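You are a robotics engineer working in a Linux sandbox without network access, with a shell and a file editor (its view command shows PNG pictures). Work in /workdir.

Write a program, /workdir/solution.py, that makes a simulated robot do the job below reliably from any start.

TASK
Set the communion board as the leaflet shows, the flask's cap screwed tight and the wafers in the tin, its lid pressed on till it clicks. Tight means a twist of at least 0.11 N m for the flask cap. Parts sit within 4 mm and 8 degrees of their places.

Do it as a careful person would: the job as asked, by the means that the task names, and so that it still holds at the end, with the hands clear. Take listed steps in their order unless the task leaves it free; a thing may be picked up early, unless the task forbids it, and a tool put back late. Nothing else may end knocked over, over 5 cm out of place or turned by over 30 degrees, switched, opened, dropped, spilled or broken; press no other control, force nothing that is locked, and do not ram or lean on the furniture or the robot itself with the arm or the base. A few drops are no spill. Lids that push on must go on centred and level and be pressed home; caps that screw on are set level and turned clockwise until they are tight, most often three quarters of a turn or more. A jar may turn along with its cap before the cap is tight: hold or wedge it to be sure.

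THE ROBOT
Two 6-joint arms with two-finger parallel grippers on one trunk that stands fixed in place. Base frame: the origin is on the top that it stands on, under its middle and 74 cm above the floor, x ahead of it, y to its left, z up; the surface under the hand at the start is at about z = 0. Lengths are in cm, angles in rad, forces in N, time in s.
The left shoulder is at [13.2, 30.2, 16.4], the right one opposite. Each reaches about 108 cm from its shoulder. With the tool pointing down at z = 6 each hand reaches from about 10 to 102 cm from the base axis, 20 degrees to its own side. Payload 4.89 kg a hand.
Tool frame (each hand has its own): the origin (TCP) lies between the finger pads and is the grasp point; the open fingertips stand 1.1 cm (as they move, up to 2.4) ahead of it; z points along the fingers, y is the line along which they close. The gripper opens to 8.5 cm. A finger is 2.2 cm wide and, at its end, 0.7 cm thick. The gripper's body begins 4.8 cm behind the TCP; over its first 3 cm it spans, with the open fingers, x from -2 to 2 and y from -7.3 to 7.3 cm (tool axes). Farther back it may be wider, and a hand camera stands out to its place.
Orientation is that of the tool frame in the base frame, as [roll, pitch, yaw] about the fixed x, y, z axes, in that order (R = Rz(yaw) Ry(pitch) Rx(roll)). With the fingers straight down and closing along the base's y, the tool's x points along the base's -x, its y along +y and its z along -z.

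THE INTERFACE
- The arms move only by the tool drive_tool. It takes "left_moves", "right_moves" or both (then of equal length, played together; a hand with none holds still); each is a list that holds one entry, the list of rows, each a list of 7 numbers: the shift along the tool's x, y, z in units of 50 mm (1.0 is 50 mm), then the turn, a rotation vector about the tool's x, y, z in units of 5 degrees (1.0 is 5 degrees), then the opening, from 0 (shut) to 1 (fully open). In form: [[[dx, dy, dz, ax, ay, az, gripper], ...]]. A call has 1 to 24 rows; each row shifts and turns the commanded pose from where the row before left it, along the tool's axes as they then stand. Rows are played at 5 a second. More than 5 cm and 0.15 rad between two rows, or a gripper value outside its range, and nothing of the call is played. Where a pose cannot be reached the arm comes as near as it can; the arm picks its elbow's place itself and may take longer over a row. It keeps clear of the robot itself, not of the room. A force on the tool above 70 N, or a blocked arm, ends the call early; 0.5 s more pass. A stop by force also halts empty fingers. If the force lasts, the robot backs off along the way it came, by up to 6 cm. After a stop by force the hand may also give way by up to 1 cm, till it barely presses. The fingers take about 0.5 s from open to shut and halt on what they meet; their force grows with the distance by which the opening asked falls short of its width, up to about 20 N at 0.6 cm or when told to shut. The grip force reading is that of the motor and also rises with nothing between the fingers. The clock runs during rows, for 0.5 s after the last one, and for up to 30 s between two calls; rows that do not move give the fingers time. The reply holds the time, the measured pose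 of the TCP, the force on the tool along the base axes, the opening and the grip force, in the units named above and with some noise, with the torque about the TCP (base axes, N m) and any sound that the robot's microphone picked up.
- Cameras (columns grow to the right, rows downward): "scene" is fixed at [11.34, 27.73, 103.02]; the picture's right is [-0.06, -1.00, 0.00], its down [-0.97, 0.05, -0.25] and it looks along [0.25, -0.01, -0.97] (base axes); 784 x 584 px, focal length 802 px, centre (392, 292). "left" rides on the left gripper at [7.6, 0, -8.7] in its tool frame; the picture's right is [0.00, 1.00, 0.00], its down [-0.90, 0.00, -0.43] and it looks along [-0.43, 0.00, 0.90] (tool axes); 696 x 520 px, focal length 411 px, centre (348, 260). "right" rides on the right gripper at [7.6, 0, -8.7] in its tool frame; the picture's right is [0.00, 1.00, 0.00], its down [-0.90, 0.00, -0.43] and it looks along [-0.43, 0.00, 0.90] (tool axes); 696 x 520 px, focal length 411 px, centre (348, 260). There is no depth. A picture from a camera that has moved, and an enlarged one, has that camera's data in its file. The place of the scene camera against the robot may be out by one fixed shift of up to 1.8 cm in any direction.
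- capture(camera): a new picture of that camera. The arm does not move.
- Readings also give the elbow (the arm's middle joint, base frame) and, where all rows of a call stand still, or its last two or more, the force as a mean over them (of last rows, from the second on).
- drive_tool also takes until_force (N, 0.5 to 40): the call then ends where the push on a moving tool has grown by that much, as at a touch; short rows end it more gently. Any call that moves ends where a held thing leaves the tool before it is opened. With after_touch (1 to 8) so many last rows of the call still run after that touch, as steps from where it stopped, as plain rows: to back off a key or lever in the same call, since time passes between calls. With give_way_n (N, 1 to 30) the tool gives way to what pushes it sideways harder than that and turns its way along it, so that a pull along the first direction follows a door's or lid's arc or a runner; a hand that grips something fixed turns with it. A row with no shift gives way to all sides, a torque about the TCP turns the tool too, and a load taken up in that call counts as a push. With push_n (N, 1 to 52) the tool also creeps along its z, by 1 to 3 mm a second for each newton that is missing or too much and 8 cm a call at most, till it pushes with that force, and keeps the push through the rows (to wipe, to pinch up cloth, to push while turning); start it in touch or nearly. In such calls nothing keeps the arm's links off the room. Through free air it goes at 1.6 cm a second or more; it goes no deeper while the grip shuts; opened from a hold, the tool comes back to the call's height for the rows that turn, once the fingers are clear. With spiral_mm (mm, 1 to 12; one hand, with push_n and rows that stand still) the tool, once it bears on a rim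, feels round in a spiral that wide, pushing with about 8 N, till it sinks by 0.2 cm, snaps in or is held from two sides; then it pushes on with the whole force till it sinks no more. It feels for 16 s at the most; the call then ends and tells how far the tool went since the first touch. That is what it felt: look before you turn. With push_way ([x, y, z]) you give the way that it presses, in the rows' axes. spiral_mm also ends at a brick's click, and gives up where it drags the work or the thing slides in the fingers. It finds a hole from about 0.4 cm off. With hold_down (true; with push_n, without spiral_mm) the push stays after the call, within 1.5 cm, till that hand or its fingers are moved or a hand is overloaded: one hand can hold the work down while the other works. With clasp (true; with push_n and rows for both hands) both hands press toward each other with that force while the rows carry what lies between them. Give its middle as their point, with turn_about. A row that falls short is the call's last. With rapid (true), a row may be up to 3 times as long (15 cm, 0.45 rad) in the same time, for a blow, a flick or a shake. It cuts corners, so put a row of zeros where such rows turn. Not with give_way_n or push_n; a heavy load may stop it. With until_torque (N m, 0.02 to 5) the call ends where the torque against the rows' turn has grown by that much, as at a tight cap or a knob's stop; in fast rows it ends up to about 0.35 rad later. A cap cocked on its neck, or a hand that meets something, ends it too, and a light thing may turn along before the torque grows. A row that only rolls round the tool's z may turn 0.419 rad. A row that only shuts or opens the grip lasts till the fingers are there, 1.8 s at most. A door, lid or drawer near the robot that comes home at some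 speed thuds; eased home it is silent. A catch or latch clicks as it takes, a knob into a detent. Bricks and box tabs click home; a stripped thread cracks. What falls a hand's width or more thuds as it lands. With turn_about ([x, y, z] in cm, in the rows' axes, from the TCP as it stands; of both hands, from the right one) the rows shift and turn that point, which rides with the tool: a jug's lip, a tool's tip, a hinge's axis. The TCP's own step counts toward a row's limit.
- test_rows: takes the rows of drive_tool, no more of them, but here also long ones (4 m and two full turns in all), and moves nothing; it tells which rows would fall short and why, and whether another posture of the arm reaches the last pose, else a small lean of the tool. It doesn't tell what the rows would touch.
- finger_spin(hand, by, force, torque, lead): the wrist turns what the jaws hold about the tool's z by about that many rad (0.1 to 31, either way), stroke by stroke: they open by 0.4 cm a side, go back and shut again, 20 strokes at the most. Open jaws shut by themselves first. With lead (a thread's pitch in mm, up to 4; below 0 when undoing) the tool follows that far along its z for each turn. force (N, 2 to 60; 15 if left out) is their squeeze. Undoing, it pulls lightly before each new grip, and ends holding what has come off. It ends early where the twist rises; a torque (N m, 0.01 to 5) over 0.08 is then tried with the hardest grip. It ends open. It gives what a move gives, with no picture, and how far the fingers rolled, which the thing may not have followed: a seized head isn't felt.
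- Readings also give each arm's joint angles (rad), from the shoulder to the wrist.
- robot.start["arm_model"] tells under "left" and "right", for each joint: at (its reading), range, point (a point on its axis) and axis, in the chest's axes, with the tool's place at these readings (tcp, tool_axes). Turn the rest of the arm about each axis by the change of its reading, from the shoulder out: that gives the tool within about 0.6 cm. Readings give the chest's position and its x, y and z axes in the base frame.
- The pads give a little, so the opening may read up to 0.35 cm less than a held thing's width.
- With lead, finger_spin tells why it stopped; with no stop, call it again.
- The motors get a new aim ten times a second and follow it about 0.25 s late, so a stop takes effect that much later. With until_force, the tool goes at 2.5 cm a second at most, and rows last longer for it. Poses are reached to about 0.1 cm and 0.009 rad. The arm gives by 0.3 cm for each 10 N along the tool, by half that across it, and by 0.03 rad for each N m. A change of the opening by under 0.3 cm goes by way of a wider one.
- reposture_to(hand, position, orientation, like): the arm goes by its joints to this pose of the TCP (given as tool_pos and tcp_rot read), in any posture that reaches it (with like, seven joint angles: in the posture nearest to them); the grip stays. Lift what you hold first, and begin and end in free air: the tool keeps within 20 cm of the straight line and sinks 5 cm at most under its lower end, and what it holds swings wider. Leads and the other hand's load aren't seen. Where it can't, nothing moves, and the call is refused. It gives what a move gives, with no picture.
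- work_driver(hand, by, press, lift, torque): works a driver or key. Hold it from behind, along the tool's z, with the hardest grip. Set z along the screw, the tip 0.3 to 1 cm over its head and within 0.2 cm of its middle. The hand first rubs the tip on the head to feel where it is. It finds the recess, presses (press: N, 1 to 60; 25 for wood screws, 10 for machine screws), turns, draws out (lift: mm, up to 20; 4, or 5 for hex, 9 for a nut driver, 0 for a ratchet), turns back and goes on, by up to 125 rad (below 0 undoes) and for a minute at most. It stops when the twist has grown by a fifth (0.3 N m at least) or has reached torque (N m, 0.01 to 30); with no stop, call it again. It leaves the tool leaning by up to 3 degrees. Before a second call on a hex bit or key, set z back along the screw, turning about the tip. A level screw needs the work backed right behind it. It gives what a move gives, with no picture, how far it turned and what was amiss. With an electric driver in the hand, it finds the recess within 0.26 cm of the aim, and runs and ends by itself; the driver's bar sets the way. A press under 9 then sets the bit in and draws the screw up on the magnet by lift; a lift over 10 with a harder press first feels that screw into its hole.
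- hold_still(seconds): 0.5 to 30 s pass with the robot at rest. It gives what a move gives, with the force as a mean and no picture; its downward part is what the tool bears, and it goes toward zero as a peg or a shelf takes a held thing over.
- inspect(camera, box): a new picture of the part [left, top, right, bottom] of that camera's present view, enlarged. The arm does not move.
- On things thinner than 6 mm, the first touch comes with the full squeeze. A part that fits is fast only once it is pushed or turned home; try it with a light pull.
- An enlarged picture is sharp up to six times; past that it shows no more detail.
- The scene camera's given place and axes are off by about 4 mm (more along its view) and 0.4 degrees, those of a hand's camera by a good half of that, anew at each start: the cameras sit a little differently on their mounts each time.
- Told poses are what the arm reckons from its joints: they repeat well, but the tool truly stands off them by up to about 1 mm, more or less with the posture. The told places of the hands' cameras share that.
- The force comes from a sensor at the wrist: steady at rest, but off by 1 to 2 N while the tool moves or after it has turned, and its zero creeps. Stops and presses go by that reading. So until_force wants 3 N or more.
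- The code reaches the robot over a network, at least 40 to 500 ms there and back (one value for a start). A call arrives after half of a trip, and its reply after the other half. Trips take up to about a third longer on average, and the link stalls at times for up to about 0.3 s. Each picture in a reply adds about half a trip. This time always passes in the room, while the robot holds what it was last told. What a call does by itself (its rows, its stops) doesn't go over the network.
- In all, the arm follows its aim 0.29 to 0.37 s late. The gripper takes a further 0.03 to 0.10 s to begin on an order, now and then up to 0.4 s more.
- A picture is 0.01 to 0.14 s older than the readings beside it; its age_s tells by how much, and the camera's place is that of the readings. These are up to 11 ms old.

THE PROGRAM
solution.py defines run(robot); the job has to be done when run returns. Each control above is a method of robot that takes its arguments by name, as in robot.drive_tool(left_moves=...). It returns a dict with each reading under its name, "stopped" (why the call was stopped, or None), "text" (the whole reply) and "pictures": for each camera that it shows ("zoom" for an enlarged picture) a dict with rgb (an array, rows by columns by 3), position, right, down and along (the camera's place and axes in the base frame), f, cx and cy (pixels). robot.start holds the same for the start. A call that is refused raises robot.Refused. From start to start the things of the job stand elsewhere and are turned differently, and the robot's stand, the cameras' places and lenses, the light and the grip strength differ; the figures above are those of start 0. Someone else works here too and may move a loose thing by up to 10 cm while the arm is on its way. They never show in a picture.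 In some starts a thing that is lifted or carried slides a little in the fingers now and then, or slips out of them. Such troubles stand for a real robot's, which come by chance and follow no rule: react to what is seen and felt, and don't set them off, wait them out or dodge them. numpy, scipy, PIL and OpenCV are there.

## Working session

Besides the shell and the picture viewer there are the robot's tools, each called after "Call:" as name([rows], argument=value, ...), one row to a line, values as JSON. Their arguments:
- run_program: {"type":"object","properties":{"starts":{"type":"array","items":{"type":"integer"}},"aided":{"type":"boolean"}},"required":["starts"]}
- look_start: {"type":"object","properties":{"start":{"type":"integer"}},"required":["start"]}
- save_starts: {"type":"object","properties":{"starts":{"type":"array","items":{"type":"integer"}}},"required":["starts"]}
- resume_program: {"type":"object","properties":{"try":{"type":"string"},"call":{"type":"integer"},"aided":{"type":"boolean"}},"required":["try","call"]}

Start 0 reads:
time_s: 0.0
left_tool_pos: [42.7, 48.87, 29.52]
left_tcp_rot: [3.14, 0.0, -3.14]
left_ft_force: [0.0, 0.0, 0.0]
left_torque: [0.0, 0.0, 0.0]
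left_finger_gap: 8.52
left_grasp_force: 0.1
left_joint angles: [-0.552, -0.342, 0.0, 1.983, 1.641, 1.571, -0.55]
left_elbow: [-5.8, 33.92, 56.38]
right_tool_pos: [47.42, 2.63, 31.48]
right_tcp_rot: [-3.141, 0.0, -3.142]
right_ft_force: [0.0, 0.0, 0.0]
right_torque: [0.0, 0.0, 0.0]
right_finger_gap: 8.52
right_grasp_force: 0.0
right_joint angles: [0.6, 0.243, 0.0, 1.377, 1.62, 1.571, 0.6]
right_elbow: [14.0, -35.6, 57.68]
chest position: [0.01, 0.01, 16.4]
chest axes: [[1.0, 0.0, 0.0], [0.0, 1.0, 0.0], [0.0, 0.0, 1.0]]
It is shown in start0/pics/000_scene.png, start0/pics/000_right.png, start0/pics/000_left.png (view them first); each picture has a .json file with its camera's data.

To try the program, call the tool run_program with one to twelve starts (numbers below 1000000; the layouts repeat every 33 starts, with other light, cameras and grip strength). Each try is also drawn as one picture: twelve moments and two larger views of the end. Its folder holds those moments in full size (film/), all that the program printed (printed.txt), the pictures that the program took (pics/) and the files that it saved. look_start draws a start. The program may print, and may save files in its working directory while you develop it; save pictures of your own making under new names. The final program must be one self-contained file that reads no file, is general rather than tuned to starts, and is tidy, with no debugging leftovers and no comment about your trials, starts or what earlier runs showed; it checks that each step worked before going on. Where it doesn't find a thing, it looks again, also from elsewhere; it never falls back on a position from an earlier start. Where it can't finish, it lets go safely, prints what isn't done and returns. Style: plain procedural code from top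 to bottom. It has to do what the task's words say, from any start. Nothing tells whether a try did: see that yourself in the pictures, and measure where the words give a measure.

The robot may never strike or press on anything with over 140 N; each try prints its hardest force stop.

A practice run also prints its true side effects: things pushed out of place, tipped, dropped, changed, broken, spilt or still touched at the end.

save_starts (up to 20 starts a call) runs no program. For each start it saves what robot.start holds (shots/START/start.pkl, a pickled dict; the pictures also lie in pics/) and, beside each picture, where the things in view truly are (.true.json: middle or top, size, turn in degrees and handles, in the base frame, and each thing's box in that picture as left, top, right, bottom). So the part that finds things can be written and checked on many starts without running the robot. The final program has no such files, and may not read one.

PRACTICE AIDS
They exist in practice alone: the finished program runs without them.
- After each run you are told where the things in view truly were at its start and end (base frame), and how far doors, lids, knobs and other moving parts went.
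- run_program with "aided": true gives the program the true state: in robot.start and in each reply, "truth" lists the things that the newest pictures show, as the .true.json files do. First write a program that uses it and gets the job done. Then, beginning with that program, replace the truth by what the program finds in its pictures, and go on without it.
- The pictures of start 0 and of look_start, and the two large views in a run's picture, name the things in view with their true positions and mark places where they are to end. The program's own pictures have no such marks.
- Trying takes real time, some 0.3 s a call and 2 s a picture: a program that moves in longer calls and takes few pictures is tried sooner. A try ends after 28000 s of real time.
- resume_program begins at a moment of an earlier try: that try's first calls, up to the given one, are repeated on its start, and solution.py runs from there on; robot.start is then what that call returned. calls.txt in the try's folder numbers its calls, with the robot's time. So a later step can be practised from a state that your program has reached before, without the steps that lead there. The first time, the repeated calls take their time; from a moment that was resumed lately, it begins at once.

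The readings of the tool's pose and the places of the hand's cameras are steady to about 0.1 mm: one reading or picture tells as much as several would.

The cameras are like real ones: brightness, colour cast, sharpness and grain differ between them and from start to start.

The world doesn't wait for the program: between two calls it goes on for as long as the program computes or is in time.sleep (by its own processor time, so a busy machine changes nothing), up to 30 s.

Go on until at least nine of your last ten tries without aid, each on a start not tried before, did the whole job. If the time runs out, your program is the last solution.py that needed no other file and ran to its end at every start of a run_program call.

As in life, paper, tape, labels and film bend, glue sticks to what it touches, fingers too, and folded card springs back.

```bash
cd /workdir; ls -laR . | head -50; cat start0/pics/*.json; nproc; free -g; python3 -c "import cv2, scipy, numpy; print(cv2.__version__, scipy.__version__, numpy.__version__)"; python3 --version
```

```text
.:
total 16
drwxr-xr-x  4 agent agent 4096 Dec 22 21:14 .
drwxr-xr-x 22 root  root  4096 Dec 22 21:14 ..
drwxr-xr-x  2 agent agent 4096 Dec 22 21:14 pics
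drwxr-xr-x  3 agent agent 4096 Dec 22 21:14 start0

./pics:
total 8
drwxr-xr-x 2 agent agent 4096 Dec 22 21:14 .
drwxr-xr-x 4 agent agent 4096 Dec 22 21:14 ..

./start0:
total 12
drwxr-xr-x 3 agent agent 4096 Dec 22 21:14 .
drwxr-xr-x 4 agent agent 4096 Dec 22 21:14 ..
drwxr-xr-x 2 agent agent 4096 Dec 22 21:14 pics

./start0/pics:
total 1560
drwxr-xr-x 2 agent agent   4096 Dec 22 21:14 .
drwxr-xr-x 3 agent agent   4096 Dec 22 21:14 ..
-rw-r--r-- 1 agent agent    191 Jan  1  1970 000_left.json
-rw-r--r-- 1 agent agent 457608 Jan  1  1970 000_left.png
-rw-r--r-- 1 agent agent    192 Jan  1  1970 000_right.json
-rw-r--r-- 1 agent agent 549700 Jan  1  1970 000_right.png
-rw-r--r-- 1 agent agent    197 Jan  1  1970 000_scene.json
-rw-r--r-- 1 agent agent 562997 Jan  1  1970 000_scene.png
{"position": [35.21, 48.9, 38.31], "right": [-0.0027, 1.0, 0.0006], "down": [0.9025, 0.0021, 0.4306], "along": [0.4306, 0.0018, -0.9025], "f": 411.4, "cx": 348.0, "cy": 260.0, "age_s": 0.029}{"position": [39.88, 2.64, 40.2], "right": [-0.0003, 1.0, -0.0011], "down": [0.9027, 0.0007, 0.4302], "along": [0.4302, -0.0008, -0.9027], "f": 411.4, "cx": 348.0, "cy": 260.0, "age_s": 0.032}{"position": [11.34, 27.73, 103.02], "right": [-0.0565, -0.9984, 0.0], "down": [-0.9668, 0.0547, -0.2497], "along": [0.2493, -0.0141, -0.9683], "f": 802.3, "cx": 392.0, "cy": 292.0, "age_s": 0.086}2
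               total        used        free      shared  buff/cache   available
Mem:               3           0           3           0           0           3
Swap:              0           0           0
4.12.0 1.16.1 2.3.5
Python 3.13.15
```

View /workdir/start0/pics/000_scene.png

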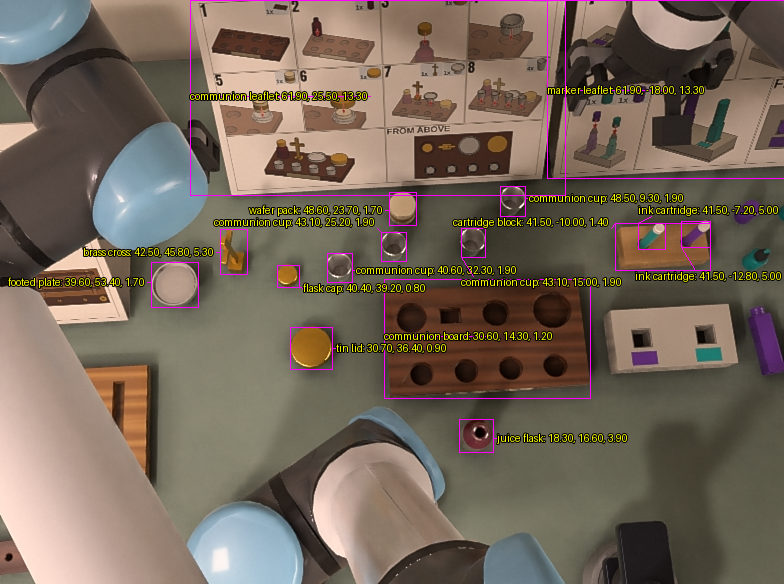

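View /workdir/start0/pics/000_right.png

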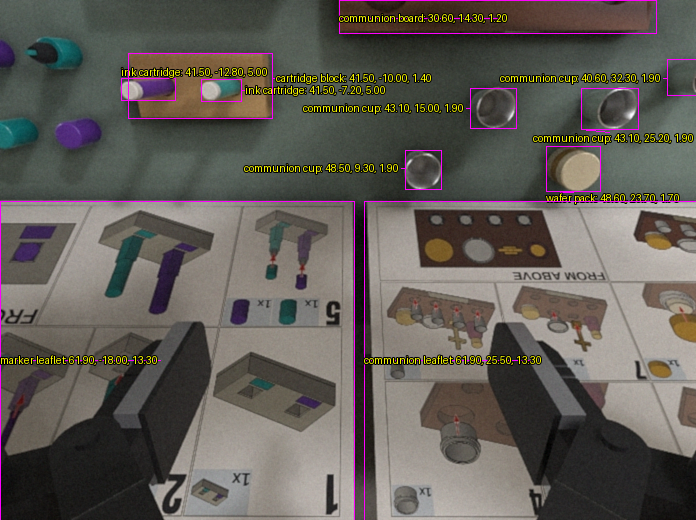

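View /workdir/start0/pics/000_left.png

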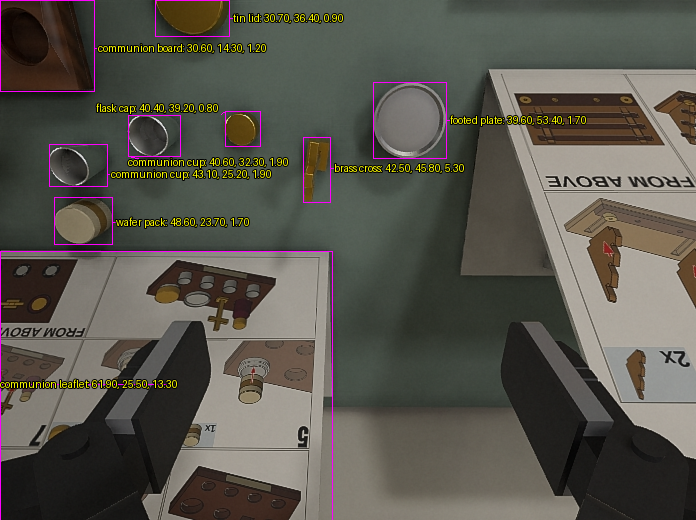

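Call:
save_starts(starts=[0,1,2,3,4,5,6,7,8,9,10,11,12,13,14,15,16,17,18,19])

```text
shots/0: start.pkl, pics/000_scene.true.json, pics/000_right.true.json, pics/000_left.true.json
shots/1: start.pkl, pics/000_scene.true.json, pics/000_right.true.json, pics/000_left.true.json
shots/2: start.pkl, pics/000_scene.true.json, pics/000_right.true.json, pics/000_left.true.json
shots/3: start.pkl, pics/000_scene.true.json, pics/000_right.true.json, pics/000_left.true.json
shots/4: start.pkl, pics/000_scene.true.json, pics/000_right.true.json, pics/000_left.true.json
shots/5: start.pkl, pics/000_scene.true.json, pics/000_right.true.json, pics/000_left.true.json
shots/6: start.pkl, pics/000_scene.true.json, pics/000_right.true.json, pics/000_left.true.json
shots/7: start.pkl, pics/000_scene.true.json, pics/000_right.true.json, pics/000_left.true.json
shots/8: start.pkl, pics/000_scene.true.json, pics/000_right.true.json, pics/000_left.true.json
shots/9: start.pkl, pics/000_scene.true.json, pics/000_right.true.json, pics/000_left.true.json
shots/10: start.pkl, pics/000_scene.true.json, pics/000_right.true.json, pics/000_left.true.json
shots/11: start.pkl, pics/000_scene.true.json, pics/000_right.true.json, pics/000_left.true.json
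shots/12: start.pkl, pics/000_scene.true.json, pics/000_right.true.json, pics/000_left.true.json
shots/13: start.pkl, pics/000_scene.true.json, pics/000_right.true.json, pics/000_left.true.json
shots/14: start.pkl, pics/000_scene.true.json, pics/000_right.true.json, pics/000_left.true.json
shots/15: start.pkl, pics/000_scene.true.json, pics/000_right.true.json, pics/000_left.true.json
shots/16: start.pkl, pics/000_scene.true.json, pics/000_right.true.json, pics/000_left.true.json
shots/17: start.pkl, pics/000_scene.true.json, pics/000_right.true.json, pics/000_left.true.json
shots/18: start.pkl, pics/000_scene.true.json, pics/000_right.true.json, pics/000_left.true.json
shots/19: start.pkl, pics/000_scene.true.json, pics/000_right.true.json, pics/000_left.true.json
```

Call:
save_starts(starts=[20,21,22,23,24,25,26,27,28,29,30,31,32])

```text
shots/20: start.pkl, pics/000_scene.true.json, pics/000_right.true.json, pics/000_left.true.json
shots/21: start.pkl, pics/000_scene.true.json, pics/000_right.true.json, pics/000_left.true.json
shots/22: start.pkl, pics/000_scene.true.json, pics/000_right.true.json, pics/000_left.true.json
shots/23: start.pkl, pics/000_scene.true.json, pics/000_right.true.json, pics/000_left.true.json
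shots/24: start.pkl, pics/000_scene.true.json, pics/000_right.true.json, pics/000_left.true.json
shots/25: start.pkl, pics/000_scene.true.json, pics/000_right.true.json, pics/000_left.true.json
shots/26: start.pkl, pics/000_scene.true.json, pics/000_right.true.json, pics/000_left.true.json
shots/27: start.pkl, pics/000_scene.true.json, pics/000_right.true.json, pics/000_left.true.json
shots/28: start.pkl, pics/000_scene.true.json, pics/000_right.true.json, pics/000_left.true.json
shots/29: start.pkl, pics/000_scene.true.json, pics/000_right.true.json, pics/000_left.true.json
shots/30: start.pkl, pics/000_scene.true.json, pics/000_right.true.json, pics/000_left.true.json
shots/31: start.pkl, pics/000_scene.true.json, pics/000_right.true.json, pics/000_left.true.json
shots/32: start.pkl, pics/000_scene.true.json, pics/000_right.true.json, pics/000_left.true.json
```

```bash
cd /workdir; ls -la shots/0 shots/0/pics; cat shots/0/pics/000_scene.true.json; echo; python3 -c "
import pickle
d=pickle.load(open('shots/0/start.pkl','rb'))
for k,v in d.items():
    if k=='pictures':
        for c,p in v.items(): print(c,{a:(b if a!='rgb' else b.shape) for a,b in p.items()})
    else: print(k,repr(v))
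"
```

```text
shots/0:
total 3480
drwxr-xr-x  3 agent agent    4096 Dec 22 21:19 .
drwxr-xr-x 35 agent agent    4096 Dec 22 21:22 ..
drwxr-xr-x  2 agent agent    4096 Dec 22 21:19 pics
-rw-r--r--  1 agent agent 3549693 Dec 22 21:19 start.pkl

shots/0/pics:
total 1600
drwxr-xr-x 2 agent agent   4096 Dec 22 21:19 .
drwxr-xr-x 3 agent agent   4096 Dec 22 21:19 ..
-rw-r--r-- 1 agent agent    191 Jan  1  1970 000_left.json
-rw-r--r-- 1 agent agent 463421 Jan  1  1970 000_left.png
-rw-r--r-- 1 agent agent   2393 Jan  1  1970 000_left.true.json
-rw-r--r-- 1 agent agent    192 Jan  1  1970 000_right.json
-rw-r--r-- 1 agent agent 567877 Jan  1  1970 000_right.png
-rw-r--r-- 1 agent agent   2453 Jan  1  1970 000_right.true.json
-rw-r--r-- 1 agent agent    197 Jan  1  1970 000_scene.json
-rw-r--r-- 1 agent agent 567604 Jan  1  1970 000_scene.png
-rw-r--r-- 1 agent agent   2606 Jan  1  1970 000_scene.true.json
{"time_s": 0.0, "things": [{"name": "communion board", "centre": [30.6, 14.3, 1.2], "size": [25.0, 13.5, 2.4], "yaw": -90.0, "tilt": 0, "foot_top_z": [0.0, 2.4], "box": [384, 279, 590, 398]}, {"name": "communion cup", "centre": [40.6, 32.3, 1.9], "size": [3.2, 3.1, 3.8], "yaw": 28.0, "tilt": 0, "foot_top_z": [0.0, 3.8], "box": [327, 253, 352, 282]}, {"name": "communion cup", "centre": [43.1, 15.0, 1.9], "size": [3.2, 3.1, 3.8], "yaw": 11.0, "tilt": 0, "foot_top_z": [0.0, 3.8], "box": [461, 228, 485, 257]}, {"name": "communion cup", "centre": [43.1, 25.2, 1.9], "size": [3.2, 3.1, 3.8], "yaw": 177.0, "tilt": 0, "foot_top_z": [0.0, 3.8], "box": [381, 232, 406, 261]}, {"name": "communion cup", "centre": [48.5, 9.3, 1.9], "size": [3.2, 3.1, 3.8], "yaw": -108.0, "tilt": 0, "foot_top_z": [0.0, 3.8], "box": [500, 186, 525, 216]}, {"name": "juice flask", "centre": [18.3, 16.6, 3.9], "size":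 [3.6, 3.6, 7.8], "yaw": 123.0, "tilt": 0, "foot_top_z": [0.0, 7.8], "box": [459, 419, 493, 452]}, {"name": "wafer pack", "centre": [48.6, 23.7, 1.7], "size": [3.5, 3.5, 3.3], "yaw": 170.0, "tilt": 0, "foot_top_z": [0.0, 3.3], "box": [389, 192, 416, 225]}, {"name": "footed plate", "centre": [39.6, 53.4, 1.7], "size": [5.8, 5.8, 3.3], "yaw": 134.0, "tilt": 0, "foot_top_z": [0.0, 3.3], "box": [151, 262, 198, 307]}, {"name": "brass cross", "centre": [42.5, 45.8, 5.3], "size": [4.4, 1.8, 10.5], "yaw": 171.0, "tilt": 0, "foot_top_z": [0.0, 10.5], "box": [220, 229, 247, 274]}, {"name": "flask cap", "centre": [40.4, 39.2, 0.8], "size": [2.7, 2.7, 1.6], "yaw": -156.0, "tilt": 0, "foot_top_z": [0.0, 1.6], "box": [277, 265, 299, 287]}, {"name": "tin lid", "centre": [30.7, 36.4, 0.9], "size": [5.3, 5.3, 1.8], "yaw": 15.0, "tilt": 0, "foot_top_z": [0.0, 1.8], "box": [290, 327, 332, 369]}, {"name": "ink cartridge", "centre": [41.5, -7.2, 5.0], "size": [1.2, 1.2, 8.8], "yaw": -90.0, "tilt": 0, "foot_top_z": [0.6, 9.4], "box": [638, 223, 665, 249]}, {"name": "ink cartridge", "centre": [41.5, -12.8, 5.0], "size": [1.2, 1.2, 8.8], "yaw": -90.0, "tilt": 0, "foot_top_z": [0.6, 9.4], "box": [681, 221, 710, 247]}, {"name": "cartridge block", "centre": [41.5, -10.0, 1.4], "size": [11.0, 5.0, 2.8], "yaw": -90.0, "tilt": 0, "foot_top_z": [0.0, 2.8], "box": [615, 223, 710, 270]}, {"name": "marker leaflet", "centre": [61.9, -18.0, 13.3], "size": [42.0, 19.3, 26.5], "yaw": -90.0, "tilt": 0, "foot_top_z": [0.0, 26.5], "box": [547, 0, 784, 178]}, {"name": "communion leaflet", "centre": [61.9, 25.5, 13.3], "size": [42.0, 19.3, 26.5], "yaw": -90.0, "tilt": 0, "foot_top_z": [0.0, 26.5], "box": [190, 0, 565, 195]}]}
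stopped None
text 'time_s: 0.0\nleft_tool_pos: [42.7, 48.87, 29.52]\nleft_tcp_rot: [3.14, 0.0, -3.14]\nleft_ft_force: [0.0, 0.0, 0.0]\nleft_torque: [0.0, 0.0, 0.0]\nleft_finger_gap: 8.52\nleft_grasp_force: 0.1\nleft_joint angles: [-0.552, -0.342, 0.0, 1.983, 1.641, 1.571, -0.55]\nleft_elbow: [-5.8, 33.92, 56.38]\nright_tool_pos: [47.42, 2.63, 31.48]\nright_tcp_rot: [-3.141, 0.0, -3.142]\nright_ft_force: [0.0, 0.0, 0.0]\nright_torque: [0.0, 0.0, 0.0]\nright_finger_gap: 8.52\nright_grasp_force: 0.0\nright_joint angles: [0.6, 0.243, 0.0, 1.377, 1.62, 1.571, 0.6]\nright_elbow: [14.0, -35.6, 57.68]\nchest position: [0.01, 0.01, 16.4]\nchest axes: [[1.0, 0.0, 0.0], [0.0, 1.0, 0.0], [0.0, 0.0, 1.0]]'
time_s 0.0
left_tool_pos [42.7, 48.87, 29.52]
left_tcp_rot [3.14, 0.0, -3.14]
left_ft_force [0.0, 0.0, 0.0]
left_torque [0.0, 0.0, 0.0]
left_finger_gap 8.52
left_grasp_force 0.1
left_joint angles [-0.552, -0.342, 0.0, 1.983, 1.641, 1.571, -0.55]
left_elbow [-5.8, 33.92, 56.38]
right_tool_pos [47.42, 2.63, 31.48]
right_tcp_rot [-3.141, 0.0, -3.142]
right_ft_force [0.0, 0.0, 0.0]
right_torque [0.0, 0.0, 0.0]
right_finger_gap 8.52
right_grasp_force 0.0
right_joint angles [0.6, 0.243, 0.0, 1.377, 1.62, 1.571, 0.6]
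right_elbow [14.0, -35.6, 57.68]
chest position [0.01, 0.01, 16.4]
chest axes [[1.0, 0.0, 0.0], [0.0, 1.0, 0.0], [0.0, 0.0, 1.0]]
scene {'position': array([ 11.34,  27.73, 103.02]), 'right': array([-0.0565, -0.9984,  0.    ]), 'down': array([-0.9668,  0.0547, -0.2497]), 'along': array([ 0.2493, -0.0141, -0.9683]), 'f': 802.3, 'cx': 392.0, 'cy': 292.0, 'age_s': 0.086, 'rgb': (584, 784, 3)}
right {'position': array([39.88,  2.64, 40.2 ]), 'right': array([-3.0e-04,  1.0e+00, -1.1e-03]), 'down': array([9.027e-01, 7.000e-04, 4.302e-01]), 'along': array([ 4.302e-01, -8.000e-04, -9.027e-01]), 'f': 411.4, 'cx': 348.0, 'cy': 260.0, 'age_s': 0.032, 'rgb': (520, 696, 3)}
left {'position': array([35.21, 48.9 , 38.31]), 'right': array([-2.7e-03,  1.0e+00,  6.0e-04]), 'down': array([0.9025, 0.0021, 0.4306]), 'along': array([ 0.4306,  0.0018, -0.9025]), 'f': 411.4, 'cx': 348.0, 'cy': 260.0, 'age_s': 0.029, 'rgb': (520, 696, 3)}
arm_model {'left': {'at': [-0.55152, -0.34296, 0.0, 1.98269, 1.64096, 1.57167, -0.54891], 'range': [[-2.96706, 2.96706], [-1.65806, 1.95477], [0.0, 0.0], [0.03491, 2.86234], [-1.15192, 4.76475], [-2.96706, 2.96706], [-3.05433, 3.05433]], 'point': [[6.0, 42.0, 0.0], [13.23, 30.25, 0.0], [13.23, 30.25, 0.0], [-5.8, 33.92, 40.03], [27.51, 54.41, 37.33], [34.16, 43.59, 37.33], [42.68, 48.84, 27.34]], 'axis': [[0.0, 0.0, -1.0], [-0.524, 0.8517, 0.0], [0.0, 0.0, 0.0], [-0.524, 0.8517, 0.0], [0.524, -0.8517, 0.0], [0.8517, 0.524, 0.0011], [-0.0005, -0.0013, 1.0]], 'slides': [False, False, False, False, False, False, False], 'tcp': [42.69, 48.86, 13.13], 'tool_axes': [[-1.0, -0.0025, -0.0005], [-0.0025, 1.0, 0.0013], [0.0005, 0.0013, -1.0]]}, 'right': {'at': [0.60109, 0.2433, 0.0, 1.37759, 1.62054, 1.57132, 0.60127], 'range': [[-2.96706, 2.96706], [-1.65806, 1.95477], [0.0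, 0.0], [0.03491, 2.86234], [-1.15192, 4.76475], [-2.96706, 2.96706], [-3.05433, 3.05433]], 'point': [[6.0, -42.0, 0.0], [-1.8, -30.62, 0.0], [-1.8, -30.62, 0.0], [14.05, -35.63, 41.25], [46.34, -13.49, 39.29], [39.15, -3.02, 39.29], [47.4, 2.63, 29.29]], 'axis': [[0.0, 0.0, 1.0], [-0.5655, 0.8247, 0.0], [0.0, 0.0, 0.0], [-0.5655, 0.8247, 0.0], [0.5655, -0.8247, 0.0], [-0.8247, -0.5655, 0.0003], [0.0, -0.0006, -1.0]], 'slides': [False, False, False, False, False, False, False], 'tcp': [47.4, 2.62, 15.08], 'tool_axes': [[-1.0, 0.0002, 0.0], [0.0002, 1.0, -0.0006], [0.0, -0.0006, -1.0]]}}
```

```bash
cd /workdir; mkdir -p tmp; cat > tmp/lst.py <<'E'
import json,pickle,glob
for s in range(33):
    d=pickle.load(open(f'shots/{s}/start.pkl','rb'))
    th={}
    for c in ('scene','left','right'):
        for t in json.load(open(f'shots/{s}/pics/000_{c}.true.json'))['things']:
            th.setdefault((t['name'],tuple(t['centre'])),[t,[]])[1].append(c[0])
    p=d['pictures']['scene']
    print('==',s,'L',d['left_tool_pos'],d['left_tcp_rot'],'R',d['right_tool_pos'],d['right_tcp_rot'],'cam',p['position'],p['along'],p['f'],d['pictures']['left']['f'],d['chest position'])
    if s<8:
      for k in sorted(th):
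        t,c=th[k]
        print('   ',t['name'],t['centre'],t['size'],t['yaw'],t['tilt'],t['foot_top_z'],''.join(c),{a:b for a,b in t.items() if a not in('name','centre','size','yaw','tilt','foot_top_z','box')})
E
python3 tmp/lst.py
python3 -c "
import pickle,numpy as np
from PIL import Image,ImageDraw
for g in range(6):
    ims=[]
    W=Image.new('RGB',(784*3,584*2))
    for i in range(6):
        s=g*6+i
        if s>32: break
        d=pickle.load(open(f'shots/{s}/start.pkl','rb'))
        im=Image.fromarray(d['pictures']['scene']['rgb']); ImageDraw.Draw(im).text((5,5),str(s),fill=(255,255,0),font_size=30)
        W.paste(im,(784*(i%3),584*(i//3)))
    W.save(f'tmp/g{g}.png')
"
```

```text
== 0 L [42.7, 48.87, 29.52] [3.14, 0.0, -3.14] R [47.42, 2.63, 31.48] [-3.141, 0.0, -3.142] cam [ 11.34  27.73 103.02] [ 0.2493 -0.0141 -0.9683] 802.3 411.4 [0.01, 0.01, 16.4]
    brass cross [42.5, 45.8, 5.3] [4.4, 1.8, 10.5] 171.0 0 [0.0, 10.5] slr {}
    cartridge block [41.5, -10.0, 1.4] [11.0, 5.0, 2.8] -90.0 0 [0.0, 2.8] slr {}
    communion board [30.6, 14.3, 1.2] [25.0, 13.5, 2.4] -90.0 0 [0.0, 2.4] slr {}
    communion cup [40.6, 32.3, 1.9] [3.2, 3.1, 3.8] 28.0 0 [0.0, 3.8] slr {}
    communion cup [43.1, 15.0, 1.9] [3.2, 3.1, 3.8] 11.0 0 [0.0, 3.8] slr {}
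    communion cup [43.1, 25.2, 1.9] [3.2, 3.1, 3.8] 177.0 0 [0.0, 3.8] slr {}
    communion cup [48.5, 9.3, 1.9] [3.2, 3.1, 3.8] -108.0 0 [0.0, 3.8] slr {}
    communion leaflet [61.9, 25.5, 13.3] [42.0, 19.3, 26.5] -90.0 0 [0.0, 26.5] slr {}
    flask cap [40.4, 39.2, 0.8] [2.7, 2.7, 1.6] -156.0 0 [0.0, 1.6] slr {}
    footed plate [39.6, 53.4, 1.7] [5.8, 5.8, 3.3] 134.0 0 [0.0, 3.3] slr {}
    ink cartridge [41.5, -12.8, 5.0] [1.2, 1.2, 8.8] -90.0 0 [0.6, 9.4] slr {}
    ink cartridge [41.5, -7.2, 5.0] [1.2, 1.2, 8.8] -90.0 0 [0.6, 9.4] slr {}
    juice flask [18.3, 16.6, 3.9] [3.6, 3.6, 7.8] 123.0 0 [0.0, 7.8] slr {}
    marker leaflet [61.9, -18.0, 13.3] [42.0, 19.3, 26.5] -90.0 0 [0.0, 26.5] slr {}
    tin lid [30.7, 36.4, 0.9] [5.3, 5.3, 1.8] 15.0 0 [0.0, 1.8] slr {}
    wafer pack [48.6, 23.7, 1.7] [3.5, 3.5, 3.3] 170.0 0 [0.0, 3.3] slr {}
== 1 L [13.44, 78.35, 30.9] [-3.141, 0.0, -3.141] R [38.65, 4.16, 30.75] [3.141, 0.0, -3.141] cam [ -9.03 -31.25 119.13] [ 0.2889  0.4796 -0.8286] 802.3 411.4 [0.0, -0.0, 16.42]
    brass cross [25.3, 33.4, 5.3] [4.4, 1.8, 10.5] -158.0 0 [0.0, 10.5] slr {}
    bread tin [13.5, 17.8, 1.5] [5.1, 5.1, 3.0] -137.0 0 [0.0, 3.0] slr {}
    communion board [30.0, 14.5, 1.2] [25.0, 13.5, 2.4] -90.0 0 [0.0, 2.4] slr {}
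    communion cup [40.6, 17.2, 1.9] [3.2, 3.1, 3.8] -65.0 0 [0.0, 3.8] slr {}
    communion cup [42.6, 32.3, 1.9] [3.2, 3.1, 3.8] -173.0 0 [0.0, 3.8] slr {}
    communion cup [42.7, 2.5, 1.9] [3.2, 3.1, 3.8] -85.0 0 [0.0, 3.8] slr {}
    communion cup [43.0, 25.3, 1.9] [3.2, 3.1, 3.8] 116.0 0 [0.0, 3.8] slr {}
    flask cap [34.5, 52.7, 0.8] [2.7, 2.7, 1.6] -116.0 0 [0.0, 1.6] slr {}
    footed plate [30.3, 41.4, 1.7] [5.8, 5.8, 3.3] -26.0 0 [0.0, 3.3] slr {}
    ink cartridge [41.5, -12.8, 5.0] [1.2, 1.2, 8.8] -90.0 0 [0.6, 9.4] slr {}
    ink cartridge [41.5, -7.2, 5.0] [1.2, 1.2, 8.8] -90.0 0 [0.6, 9.4] slr {}
    juice flask [43.2, 47.3, 3.9] [3.6, 3.6, 7.8] 151.0 0 [0.0, 7.8] slr {}
    notched side [24.1, 88.0, 7.6] [1.2, 11.0, 14.0] -90.0 0 [0.6, 14.6] slr {}
    notched side [24.1, 94.0, 7.6] [1.2, 11.0, 14.0] -90.0 0 [0.6, 14.6] slr {}
    tin lid [19.5, 47.1, 0.9] [5.3, 5.3, 1.8] 89.0 0 [0.0, 1.8] slr {}
    wafer pack [47.5, 53.9, 1.7] [3.5, 3.5, 3.3] 5.0 0 [0.0, 3.3] slr {}
== 2 L [32.11, 35.01, 24.76] [-3.141, 0.004, 3.14] R [47.33, 3.79, 26.19] [-3.141, 0.0, -3.141] cam [ 11.42 -24.26  79.64] [ 0.2335  0.5901 -0.7728] 802.3 411.4 [0.01, -0.01, 16.4]
    brass cross [18.1, 31.5, 5.3] [4.4, 1.8, 10.5] -83.0 0 [0.0, 10.5] slr {}
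    bread tin [44.2, 36.5, 1.5] [5.1, 5.1, 3.0] 142.0 0 [0.0, 3.0] slr {}
    cartridge block [41.5, -10.0, 1.4] [11.0, 5.0, 2.8] -90.0 0 [0.0, 2.8] slr {}
    communion board [30.2, 17.0, 1.2] [25.0, 13.5, 2.4] -92.0 0 [0.0, 2.4] slr {}
    communion cup [42.7, 2.8, 1.9] [3.2, 3.1, 3.8] -160.0 0 [0.0, 3.8] slr {}
    communion cup [43.4, 18.0, 1.9] [3.2, 3.1, 3.8] -62.0 0 [0.0, 3.8] slr {}
    communion cup [44.6, 9.7, 1.9] [3.2, 3.1, 3.8] -42.0 0 [0.0, 3.8] slr {}
    communion cup [47.3, 28.6, 1.9] [3.2, 3.1, 3.8] 111.0 0 [0.0, 3.8] slr {}
    communion leaflet [61.9, 25.5, 13.3] [42.0, 19.3, 26.5] -90.0 0 [0.0, 26.5] slr {}
    flask cap [15.5, 19.0, 0.8] [2.7, 2.7, 1.6] 144.0 0 [0.0, 1.6] slr {}
    footed plate [43.2, 45.1, 1.7] [5.8, 5.8, 3.3] 104.0 0 [0.0, 3.3] slr {}
    ink cartridge [41.5, -12.8, 5.0] [1.2, 1.2, 8.8] -90.0 0 [0.6, 9.4] slr {}
    ink cartridge [41.5, -7.2, 5.0] [1.2, 1.2, 8.8] -90.0 0 [0.6, 9.4] slr {}
    juice flask [32.9, 37.0, 3.9] [3.6, 3.6, 7.8] 139.0 0 [0.0, 7.8] slr {}
    tin lid [20.1, 44.3, 0.9] [5.3, 5.3, 1.8] 123.0 0 [0.0, 1.8] slr {}
    wafer pack [22.9, 52.1, 1.7] [3.5, 3.5, 3.3] -34.0 0 [0.0, 3.3] slr {}
== 3 L [15.46, 67.0, 33.82] [3.14, 0.0, -3.14] R [65.39, -28.2, 27.25] [3.141, 0.002, 3.142] cam [  0.14 -37.37  97.74] [ 0.4095  0.4743 -0.7793] 634.1 411.4 [-0.0, 0.01, 16.39]
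    brass cross [45.3, 18.0, 5.3] [4.4, 1.8, 10.5] 159.0 0 [0.0, 10.5] slr {}
    bread tin [26.9, 35.9, 1.5] [5.1, 5.1, 3.0] -121.0 0 [0.0, 3.0] slr {}
    communion board [22.1, 14.9, 1.2] [25.0, 13.5, 2.4] 83.0 0 [0.0, 2.4] slr {}
    communion cup [4.4, 24.2, 1.9] [3.2, 3.1, 3.8] 70.0 0 [0.0, 3.8] slr {}
    communion cup [34.1, 6.8, 1.9] [3.2, 3.1, 3.8] -155.0 0 [0.0, 3.8] slr {}
    communion cup [39.6, 30.9, 1.9] [3.2, 3.1, 3.8] 65.0 0 [0.0, 3.8] slr {}
    communion cup [44.7, 9.4, 1.9] [3.2, 3.1, 3.8] -49.0 0 [0.0, 3.8] slr {}
    flask cap [42.8, 41.7, 0.8] [2.7, 2.7, 1.6] -135.0 0 [0.0, 1.6] slr {}
    footed plate [51.8, 52.7, 1.7] [5.8, 5.8, 3.3] 94.0 0 [0.0, 3.3] slr {}
    juice flask [17.8, 40.6, 3.9] [3.6, 3.6, 7.8] 0.0 0 [0.0, 7.8] slr {}
    ledge bar [7.5, 69.0, 0.7] [24.0, 3.8, 1.4] -88.0 0 [0.0, 1.4] slr {}
    marker leaflet [62.1, -18.0, 13.3] [42.0, 19.3, 26.5] -90.0 0 [0.0, 26.5] slr {}
    oak plinth [21.5, 69.0, 2.2] [24.0, 16.0, 4.4] -90.0 0 [0.0, 4.4] slr {}
    thumb nut [0.3, 64.5, 0.8] [2.5, 2.5, 1.5] 90.0 0 [0.0, 1.5] slr {}
    tin lid [26.2, 50.4, 0.9] [5.3, 5.3, 1.8] 0.0 0 [0.0, 1.8] slr {}
    wafer pack [32.8, 44.0, 1.7] [3.5, 3.5, 3.3] 7.0 0 [0.0, 3.3] slr {}
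== 4 L [40.28, 104.67, 28.21] [3.142, 0.0, -3.142] R [46.49, 9.42, 27.87] [3.142, 0.0, -3.141] cam [-21.37 -31.61 115.86] [ 0.3319  0.5037 -0.7976] 802.3 411.4 [-0.0, 0.0, 16.4]
    bible stand leaflet [45.4, 81.0, 13.3] [42.0, 19.3, 26.5] -90.0 0 [0.0, 26.5] slr {}
    bread tin [4.7, 27.7, 1.5] [5.1, 5.1, 3.0] 36.0 0 [0.0, 3.0] slr {}
    communion board [31.0, 16.0, 1.2] [25.0, 13.5, 2.4] -88.0 0 [0.0, 2.4] slr {}
    communion cup [28.6, 33.5, 1.9] [3.2, 3.1, 3.8] 74.0 0 [0.0, 3.8] slr {}
    communion cup [44.1, 21.9, 1.9] [3.2, 3.1, 3.8] -63.0 0 [0.0, 3.8] slr {}
    communion cup [46.9, 9.6, 1.9] [3.2, 3.1, 3.8] -11.0 0 [0.0, 3.8] slr {}
    communion cup [54.4, 53.2, 1.9] [3.2, 3.1, 3.8] 58.0 0 [0.0, 3.8] slr {}
    communion leaflet [62.0, 27.0, 13.3] [42.0, 19.3, 26.5] -90.0 0 [0.0, 26.5] slr {}
    flask cap [17.4, 26.5, 0.8] [2.7, 2.7, 1.6] -75.0 0 [0.0, 1.6] slr {}
    footed plate [37.7, 43.4, 1.7] [5.8, 5.8, 3.3] 145.0 0 [0.0, 3.3] slr {}
    ink cartridge [41.5, -7.2, 5.0] [1.2, 1.2, 8.8] -90.0 0 [0.6, 9.4] slr {}
    juice flask [42.9, 30.5, 3.9] [3.6, 3.6, 7.8] -164.0 0 [0.0, 7.8] slr {}
    notched side [24.1, 88.0, 7.6] [1.2, 11.0, 14.0] -90.0 0 [0.6, 14.6] slr {}
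    notched side [24.1, 94.0, 7.6] [1.2, 11.0, 14.0] -90.0 0 [0.6, 14.6] slr {}
    tin lid [17.4, 14.8, 0.9] [5.3, 5.3, 1.8] 78.0 0 [0.0, 1.8] slr {}
    wafer pack [47.3, 15.0, 1.7] [3.5, 3.5, 3.3] 97.0 0 [0.0, 3.3] slr {}
== 5 L [30.01, 77.42, 31.14] [3.14, 0.002, 3.142] R [46.73, 8.32, 31.8] [3.142, 0.0, 3.142] cam [  8.87 -17.98  80.19] [ 0.2543  0.554  -0.7927] 772.1 411.4 [0.01, 0.0, 16.4]
    bible stand leaflet [45.4, 81.0, 13.3] [42.0, 19.3, 26.5] -90.0 0 [0.0, 26.5] slr {}
    brass cross [31.9, 36.3, 5.3] [4.4, 1.8, 10.5] 117.0 0 [0.0, 10.5] slr {}
    bread tin [31.5, 49.8, 1.5] [5.1, 5.1, 3.0] 0.0 0 [0.0, 3.0] slr {}
    communion board [28.8, 14.3, 1.2] [25.0, 13.5, 2.4] -88.0 0 [0.0, 2.4] slr {}
    communion cup [39.6, 24.1, 1.9] [3.2, 3.1, 3.8] -159.0 0 [0.0, 3.8] slr {}
    communion cup [42.2, 18.6, 1.9] [3.2, 3.1, 3.8] -81.0 0 [0.0, 3.8] slr {}
    communion cup [44.6, 5.1, 1.9] [3.2, 3.1, 3.8] 171.0 0 [0.0, 3.8] slr {}
    communion cup [45.9, 28.8, 1.9] [3.2, 3.1, 3.8] -22.0 0 [0.0, 3.8] slr {}
    flask cap [25.7, 35.3, 0.8] [2.7, 2.7, 1.6] -150.0 0 [0.0, 1.6] slr {}
    footed plate [42.5, 52.6, 1.7] [5.8, 5.8, 3.3] -28.0 0 [0.0, 3.3] slr {}
    ink cartridge [41.5, -7.2, 5.0] [1.2, 1.2, 8.8] -90.0 0 [0.6, 9.4] slr {}
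    juice flask [14.5, 23.1, 3.9] [3.6, 3.6, 7.8] -3.0 0 [0.0, 7.8] slr {}
    notched side [24.1, 88.0, 7.6] [1.2, 11.0, 14.0] -90.0 0 [0.6, 14.6] slr {}
    notched side [24.1, 94.0, 7.6] [1.2, 11.0, 14.0] -90.0 0 [0.6, 14.6] slr {}
    tin lid [17.5, 34.1, 0.9] [5.3, 5.3, 1.8] 4.0 0 [0.0, 1.8] slr {}
    wafer pack [34.9, 42.9, 1.7] [3.5, 3.5, 3.3] 172.0 0 [0.0, 3.3] slr {}
== 6 L [39.44, 51.36, 34.93] [-3.141, 0.0, -3.142] R [46.59, 8.91, 27.96] [-3.142, -0.001, 3.141] cam [15.66 27.05 93.64] [ 0.1455 -0.0203 -0.9891] 682.0 411.4 [0.01, 0.01, 16.39]
    brass cross [48.2, 29.3, 5.3] [4.4, 1.8, 10.5] 88.0 0 [0.0, 10.5] slr {}
    bread tin [29.1, 40.7, 1.5] [5.1, 5.1, 3.0] 44.0 0 [0.0, 3.0] slr {}
    cartridge block [41.5, -5.0, 1.4] [11.0, 5.0, 2.8] -90.0 0 [0.0, 2.8] slr {}
    communion board [30.0, 19.5, 1.2] [25.0, 13.5, 2.4] -90.0 0 [0.0, 2.4] slr {}
    communion cup [22.1, 36.0, 1.9] [3.2, 3.1, 3.8] 78.0 0 [0.0, 3.8] slr {}
    communion cup [37.3, 37.9, 1.9] [3.2, 3.1, 3.8] 58.0 0 [0.0, 3.8] slr {}
    communion cup [41.9, 5.7, 1.9] [3.2, 3.1, 3.8] 109.0 0 [0.0, 3.8] slr {}
    communion cup [43.7, 11.5, 1.9] [3.2, 3.1, 3.8] 40.0 0 [0.0, 3.8] slr {}
    communion leaflet [61.9, 30.5, 13.3] [42.0, 19.3, 26.5] -90.0 0 [0.0, 26.5] slr {}
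    flask cap [16.4, 18.3, 0.8] [2.7, 2.7, 1.6] 7.0 0 [0.0, 1.6] slr {}
    footed plate [43.7, 48.2, 1.7] [5.8, 5.8, 3.3] -82.0 0 [0.0, 3.3] slr {}
    ink cartridge [41.5, -7.8, 5.0] [1.2, 1.2, 8.8] -90.0 0 [0.6, 9.4] slr {}
    ink cartridge [41.5, -2.2, 5.0] [1.2, 1.2, 8.8] -90.0 0 [0.6, 9.4] slr {}
    juice flask [43.9, 18.3, 3.9] [3.6, 3.6, 7.8] 74.0 0 [0.0, 7.8] slr {}
    tin lid [42.0, 27.7, 0.9] [5.3, 5.3, 1.8] -126.0 0 [0.0, 1.8] slr {}
    wafer pack [35.2, 48.3, 1.7] [3.5, 3.5, 3.3] 66.0 0 [0.0, 3.3] slr {}
== 7 L [14.38, 78.83, 33.15] [3.142, 0.0, 3.142] R [46.66, 9.15, 30.29] [3.14, 0.0, 3.14] cam [ 1.04 -9.21 87.91] [ 0.2701  0.456  -0.848 ] 748.0 411.4 [-0.01, 0.0, 16.41]
    brass cross [27.7, 38.0, 5.3] [4.4, 1.8, 10.5] -75.0 0 [0.0, 10.5] slr {}
    bread tin [18.4, 40.3, 1.5] [5.1, 5.1, 3.0] -82.0 0 [0.0, 3.0] slr {}
    communion board [25.5, 18.7, 1.2] [25.0, 13.5, 2.4] -91.0 0 [0.0, 2.4] slr {}
    communion cup [36.7, 27.2, 1.9] [3.2, 3.1, 3.8] 179.0 0 [0.0, 3.8] slr {}
    communion cup [36.8, 15.5, 1.9] [3.2, 3.1, 3.8] -164.0 0 [0.0, 3.8] slr {}
    communion cup [37.8, 6.1, 1.9] [3.2, 3.1, 3.8] -147.0 0 [0.0, 3.8] slr {}
    communion cup [42.9, 15.7, 1.9] [3.2, 3.1, 3.8] 19.0 0 [0.0, 3.8] slr {}
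    communion leaflet [56.9, 30.5, 13.3] [42.0, 19.3, 26.5] -90.0 0 [0.0, 26.5] slr {}
    flask cap [13.4, 24.0, 0.8] [2.7, 2.7, 1.6] -96.0 0 [0.0, 1.6] slr {}
    footed plate [33.8, 58.6, 1.7] [5.8, 5.8, 3.3] -108.0 0 [0.0, 3.3] slr {}
    ink cartridge [36.5, -7.8, 5.0] [1.2, 1.2, 8.8] -90.0 0 [0.6, 9.4] slr {}
    ink cartridge [36.5, -2.2, 5.0] [1.2, 1.2, 8.8] -90.0 0 [0.6, 9.4] slr {}
    juice flask [35.3, 50.0, 3.9] [3.6, 3.6, 7.8] -148.0 0 [0.0, 7.8] slr {}
    notched side [19.1, 93.0, 7.6] [1.2, 11.0, 14.0] -90.0 0 [0.6, 14.6] slr {}
    tin lid [26.9, 49.0, 0.9] [5.3, 5.3, 1.8] 44.0 0 [0.0, 1.8] slr {}
    wafer pack [40.5, 40.4, 1.7] [3.5, 3.5, 3.3] -73.0 0 [0.0, 3.3] slr {}
== 8 L [35.16, 89.27, 32.66] [3.138, 0.003, 3.138] R [56.12, 0.48, 30.13] [-3.141, 0.002, -3.14] cam [-9.14 -2.37 98.09] [ 0.4358  0.4127 -0.7998] 703.1 411.4 [0.0, -0.01, 16.41]
== 9 L [39.94, 49.73, 35.23] [-3.141, 0.0, -3.142] R [38.8, 1.78, 33.02] [3.141, 0.0, -3.141] cam [ 0.79  6.03 92.17] [ 0.3459  0.1828 -0.9203] 569.9 411.4 [-0.01, -0.0, 16.41]
== 10 L [51.86, 60.38, 25.83] [-3.142, 0.0, 3.142] R [47.49, 1.19, 25.67] [-3.141, 0.0, 3.141] cam [  2.25 -26.26  79.45] [ 0.3032  0.6266 -0.718 ] 749.3 411.4 [0.01, 0.02, 16.4]
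== 11 L [42.37, 47.07, 32.29] [-3.14, 0.0, -3.142] R [65.34, -28.2, 27.14] [3.141, 0.0, 3.142] cam [-13.49   3.37 142.49] [ 0.3229  0.0532 -0.945 ] 802.3 411.4 [0.01, 0.01, 16.41]
== 12 L [27.81, 75.91, 31.17] [-3.141, 0.0, -3.142] R [51.35, -28.13, 27.15] [3.14, -0.002, 3.142] cam [-32.14 -45.41  71.22] [ 0.4927  0.6747 -0.5496] 802.3 411.4 [0.01, -0.01, 16.41]
== 13 L [42.72, 48.64, 30.97] [-3.142, 0.0, -3.14] R [65.35, -28.15, 27.23] [-3.141, 0.002, -3.14] cam [-14.52 -33.19  91.99] [ 0.5662  0.361  -0.741 ] 781.3 411.4 [0.01, -0.02, 16.38]
== 14 L [31.36, 78.6, 29.57] [-3.141, 0.0, 3.141] R [46.62, 8.8, 31.27] [-3.142, 0.0, -3.141] cam [ -7.21 -26.5  120.2 ] [ 0.3252  0.4529 -0.8301] 802.3 411.4 [0.0, -0.01, 16.4]
== 15 L [43.5, 47.87, 29.85] [-3.142, 0.0, 3.14] R [38.41, 5.83, 28.09] [-3.141, 0.0, -3.141] cam [ 1.71 13.82 98.44] [ 0.2811  0.0884 -0.9556] 549.5 411.4 [-0.01, 0.0, 16.41]
== 16 L [51.57, 57.42, 32.75] [3.142, 0.0, 3.14] R [47.22, 4.53, 26.51] [-3.142, 0.0, 3.142] cam [  9.79  13.62 103.16] [ 0.1791  0.1107 -0.9776] 457.5 411.4 [0.01, -0.0, 16.39]
== 17 L [49.77, 60.97, 29.39] [3.142, 0.0, 3.142] R [38.76, 2.71, 33.92] [3.141, 0.0, -3.141] cam [  9.26  17.12 104.54] [ 0.2671  0.0511 -0.9623] 554.1 411.4 [-0.0, 0.0, 16.38]
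== 18 L [27.04, 27.9, 34.75] [-3.141, 0.0, -3.141] R [38.67, 3.7, 35.3] [3.141, 0.0, 3.141] cam [ 4.5   1.39 95.42] [ 0.2398  0.3035 -0.9222] 799.0 411.4 [-0.0, -0.0, 16.4]
== 19 L [43.68, 47.63, 32.13] [-3.141, 0.0, 3.141] R [56.09, -1.13, 25.48] [3.141, 0.0, 3.142] cam [ 5.13 -1.22 91.46] [ 0.3354  0.1866 -0.9234] 606.9 411.4 [0.02, 0.0, 16.4]
== 20 L [49.91, 35.68, 33.13] [-3.142, 0.002, 3.141] R [47.4, -2.38, 34.4] [3.141, 0.0, 3.141] cam [14.15 17.03 96.66] [ 0.2179 -0.0056 -0.976 ] 643.1 411.4 [0.0, -0.0, 16.42]
== 21 L [43.21, 49.29, 32.28] [-3.142, -0.002, 3.14] R [47.31, 3.6, 29.07] [3.14, 0.002, -3.142] cam [  7.05  29.66 100.44] [ 0.3088 -0.0171 -0.951 ] 802.3 411.4 [0.03, 0.01, 16.4]
== 22 L [46.95, 62.36, 34.11] [3.141, 0.0, -3.141] R [46.58, 9.04, 25.14] [3.142, 0.0, 3.142] cam [ 10.9  -25.32  84.58] [ 0.1578  0.6324 -0.7584] 619.3 411.4 [0.01, 0.01, 16.4]
== 23 L [52.24, 56.78, 31.63] [3.142, 0.0, -3.141] R [38.57, 4.71, 30.11] [3.142, 0.0, -3.14] cam [ -0.28   1.99 103.87] [ 0.2754  0.297  -0.9143] 565.3 411.4 [0.01, 0.0, 16.4]
== 24 L [28.72, 76.43, 26.54] [-3.142, 0.0, -3.141] R [47.44, 1.52, 24.82] [-3.142, 0.0, 3.141] cam [ 11.64 -32.04  82.26] [ 0.1369  0.6112 -0.7795] 802.3 411.4 [-0.0, -0.0, 16.42]
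== 25 L [51.5, 48.63, 24.97] [3.14, -0.002, 3.14] R [47.51, 0.84, 24.89] [3.141, 0.0, -3.141] cam [  1.82 -53.73  62.45] [ 0.2625  0.7375 -0.6222] 775.8 411.4 [-0.01, 0.03, 16.41]
== 26 L [29.71, 77.09, 27.89] [-3.14, 0.0, -3.142] R [47.33, 3.47, 29.41] [-3.141, 0.0, 3.141] cam [  7.35 -20.52  81.63] [ 0.2089  0.5507 -0.8081] 713.5 411.4 [-0.0, 0.01, 16.4]
== 27 L [36.04, 47.94, 29.64] [-3.141, 0.0, -3.141] R [47.49, 1.36, 27.78] [3.141, 0.0, -3.141] cam [ 7.92 10.88 98.03] [ 0.2894  0.1871 -0.9387] 802.3 411.4 [0.01, -0.0, 16.4]
== 28 L [42.64, 48.73, 30.46] [3.14, -0.002, 3.138] R [47.49, 1.02, 33.04] [3.142, 0.002, -3.142] cam [ -3.22  -2.35 129.08] [ 0.2604  0.2166 -0.9409] 802.3 411.4 [0.01, 0.01, 16.4]
== 29 L [35.98, 48.93, 32.93] [-3.141, 0.0, 3.142] R [46.79, 8.02, 25.8] [3.141, 0.0, 3.142] cam [  4.82  31.96 104.79] [ 0.2588 -0.1488 -0.9544] 784.3 411.4 [-0.0, 0.0, 16.41]
== 30 L [42.86, 44.57, 30.96] [-3.141, 0.0, 3.14] R [38.51, 5.06, 31.31] [-3.142, 0.0, 3.142] cam [ 8.28 -5.48 96.57] [ 0.2855  0.284  -0.9153] 688.5 411.4 [0.02, 0.0, 16.39]
== 31 L [45.9, 62.69, 25.11] [-3.141, 0.0, 3.142] R [38.52, 5.23, 31.93] [3.141, 0.0, -3.141] cam [ -0.34 -26.38  75.92] [ 0.3099  0.6275 -0.7143] 701.4 411.4 [0.0, -0.0, 16.39]
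== 32 L [31.3, 78.52, 34.85] [3.14, 0.0, -3.142] R [47.34, 3.06, 27.49] [-3.142, -0.002, 3.142] cam [  6.36 111.93  60.03] [ 0.2611 -0.849  -0.4594] 802.3 411.4 [0.01, -0.01, 16.4]
```

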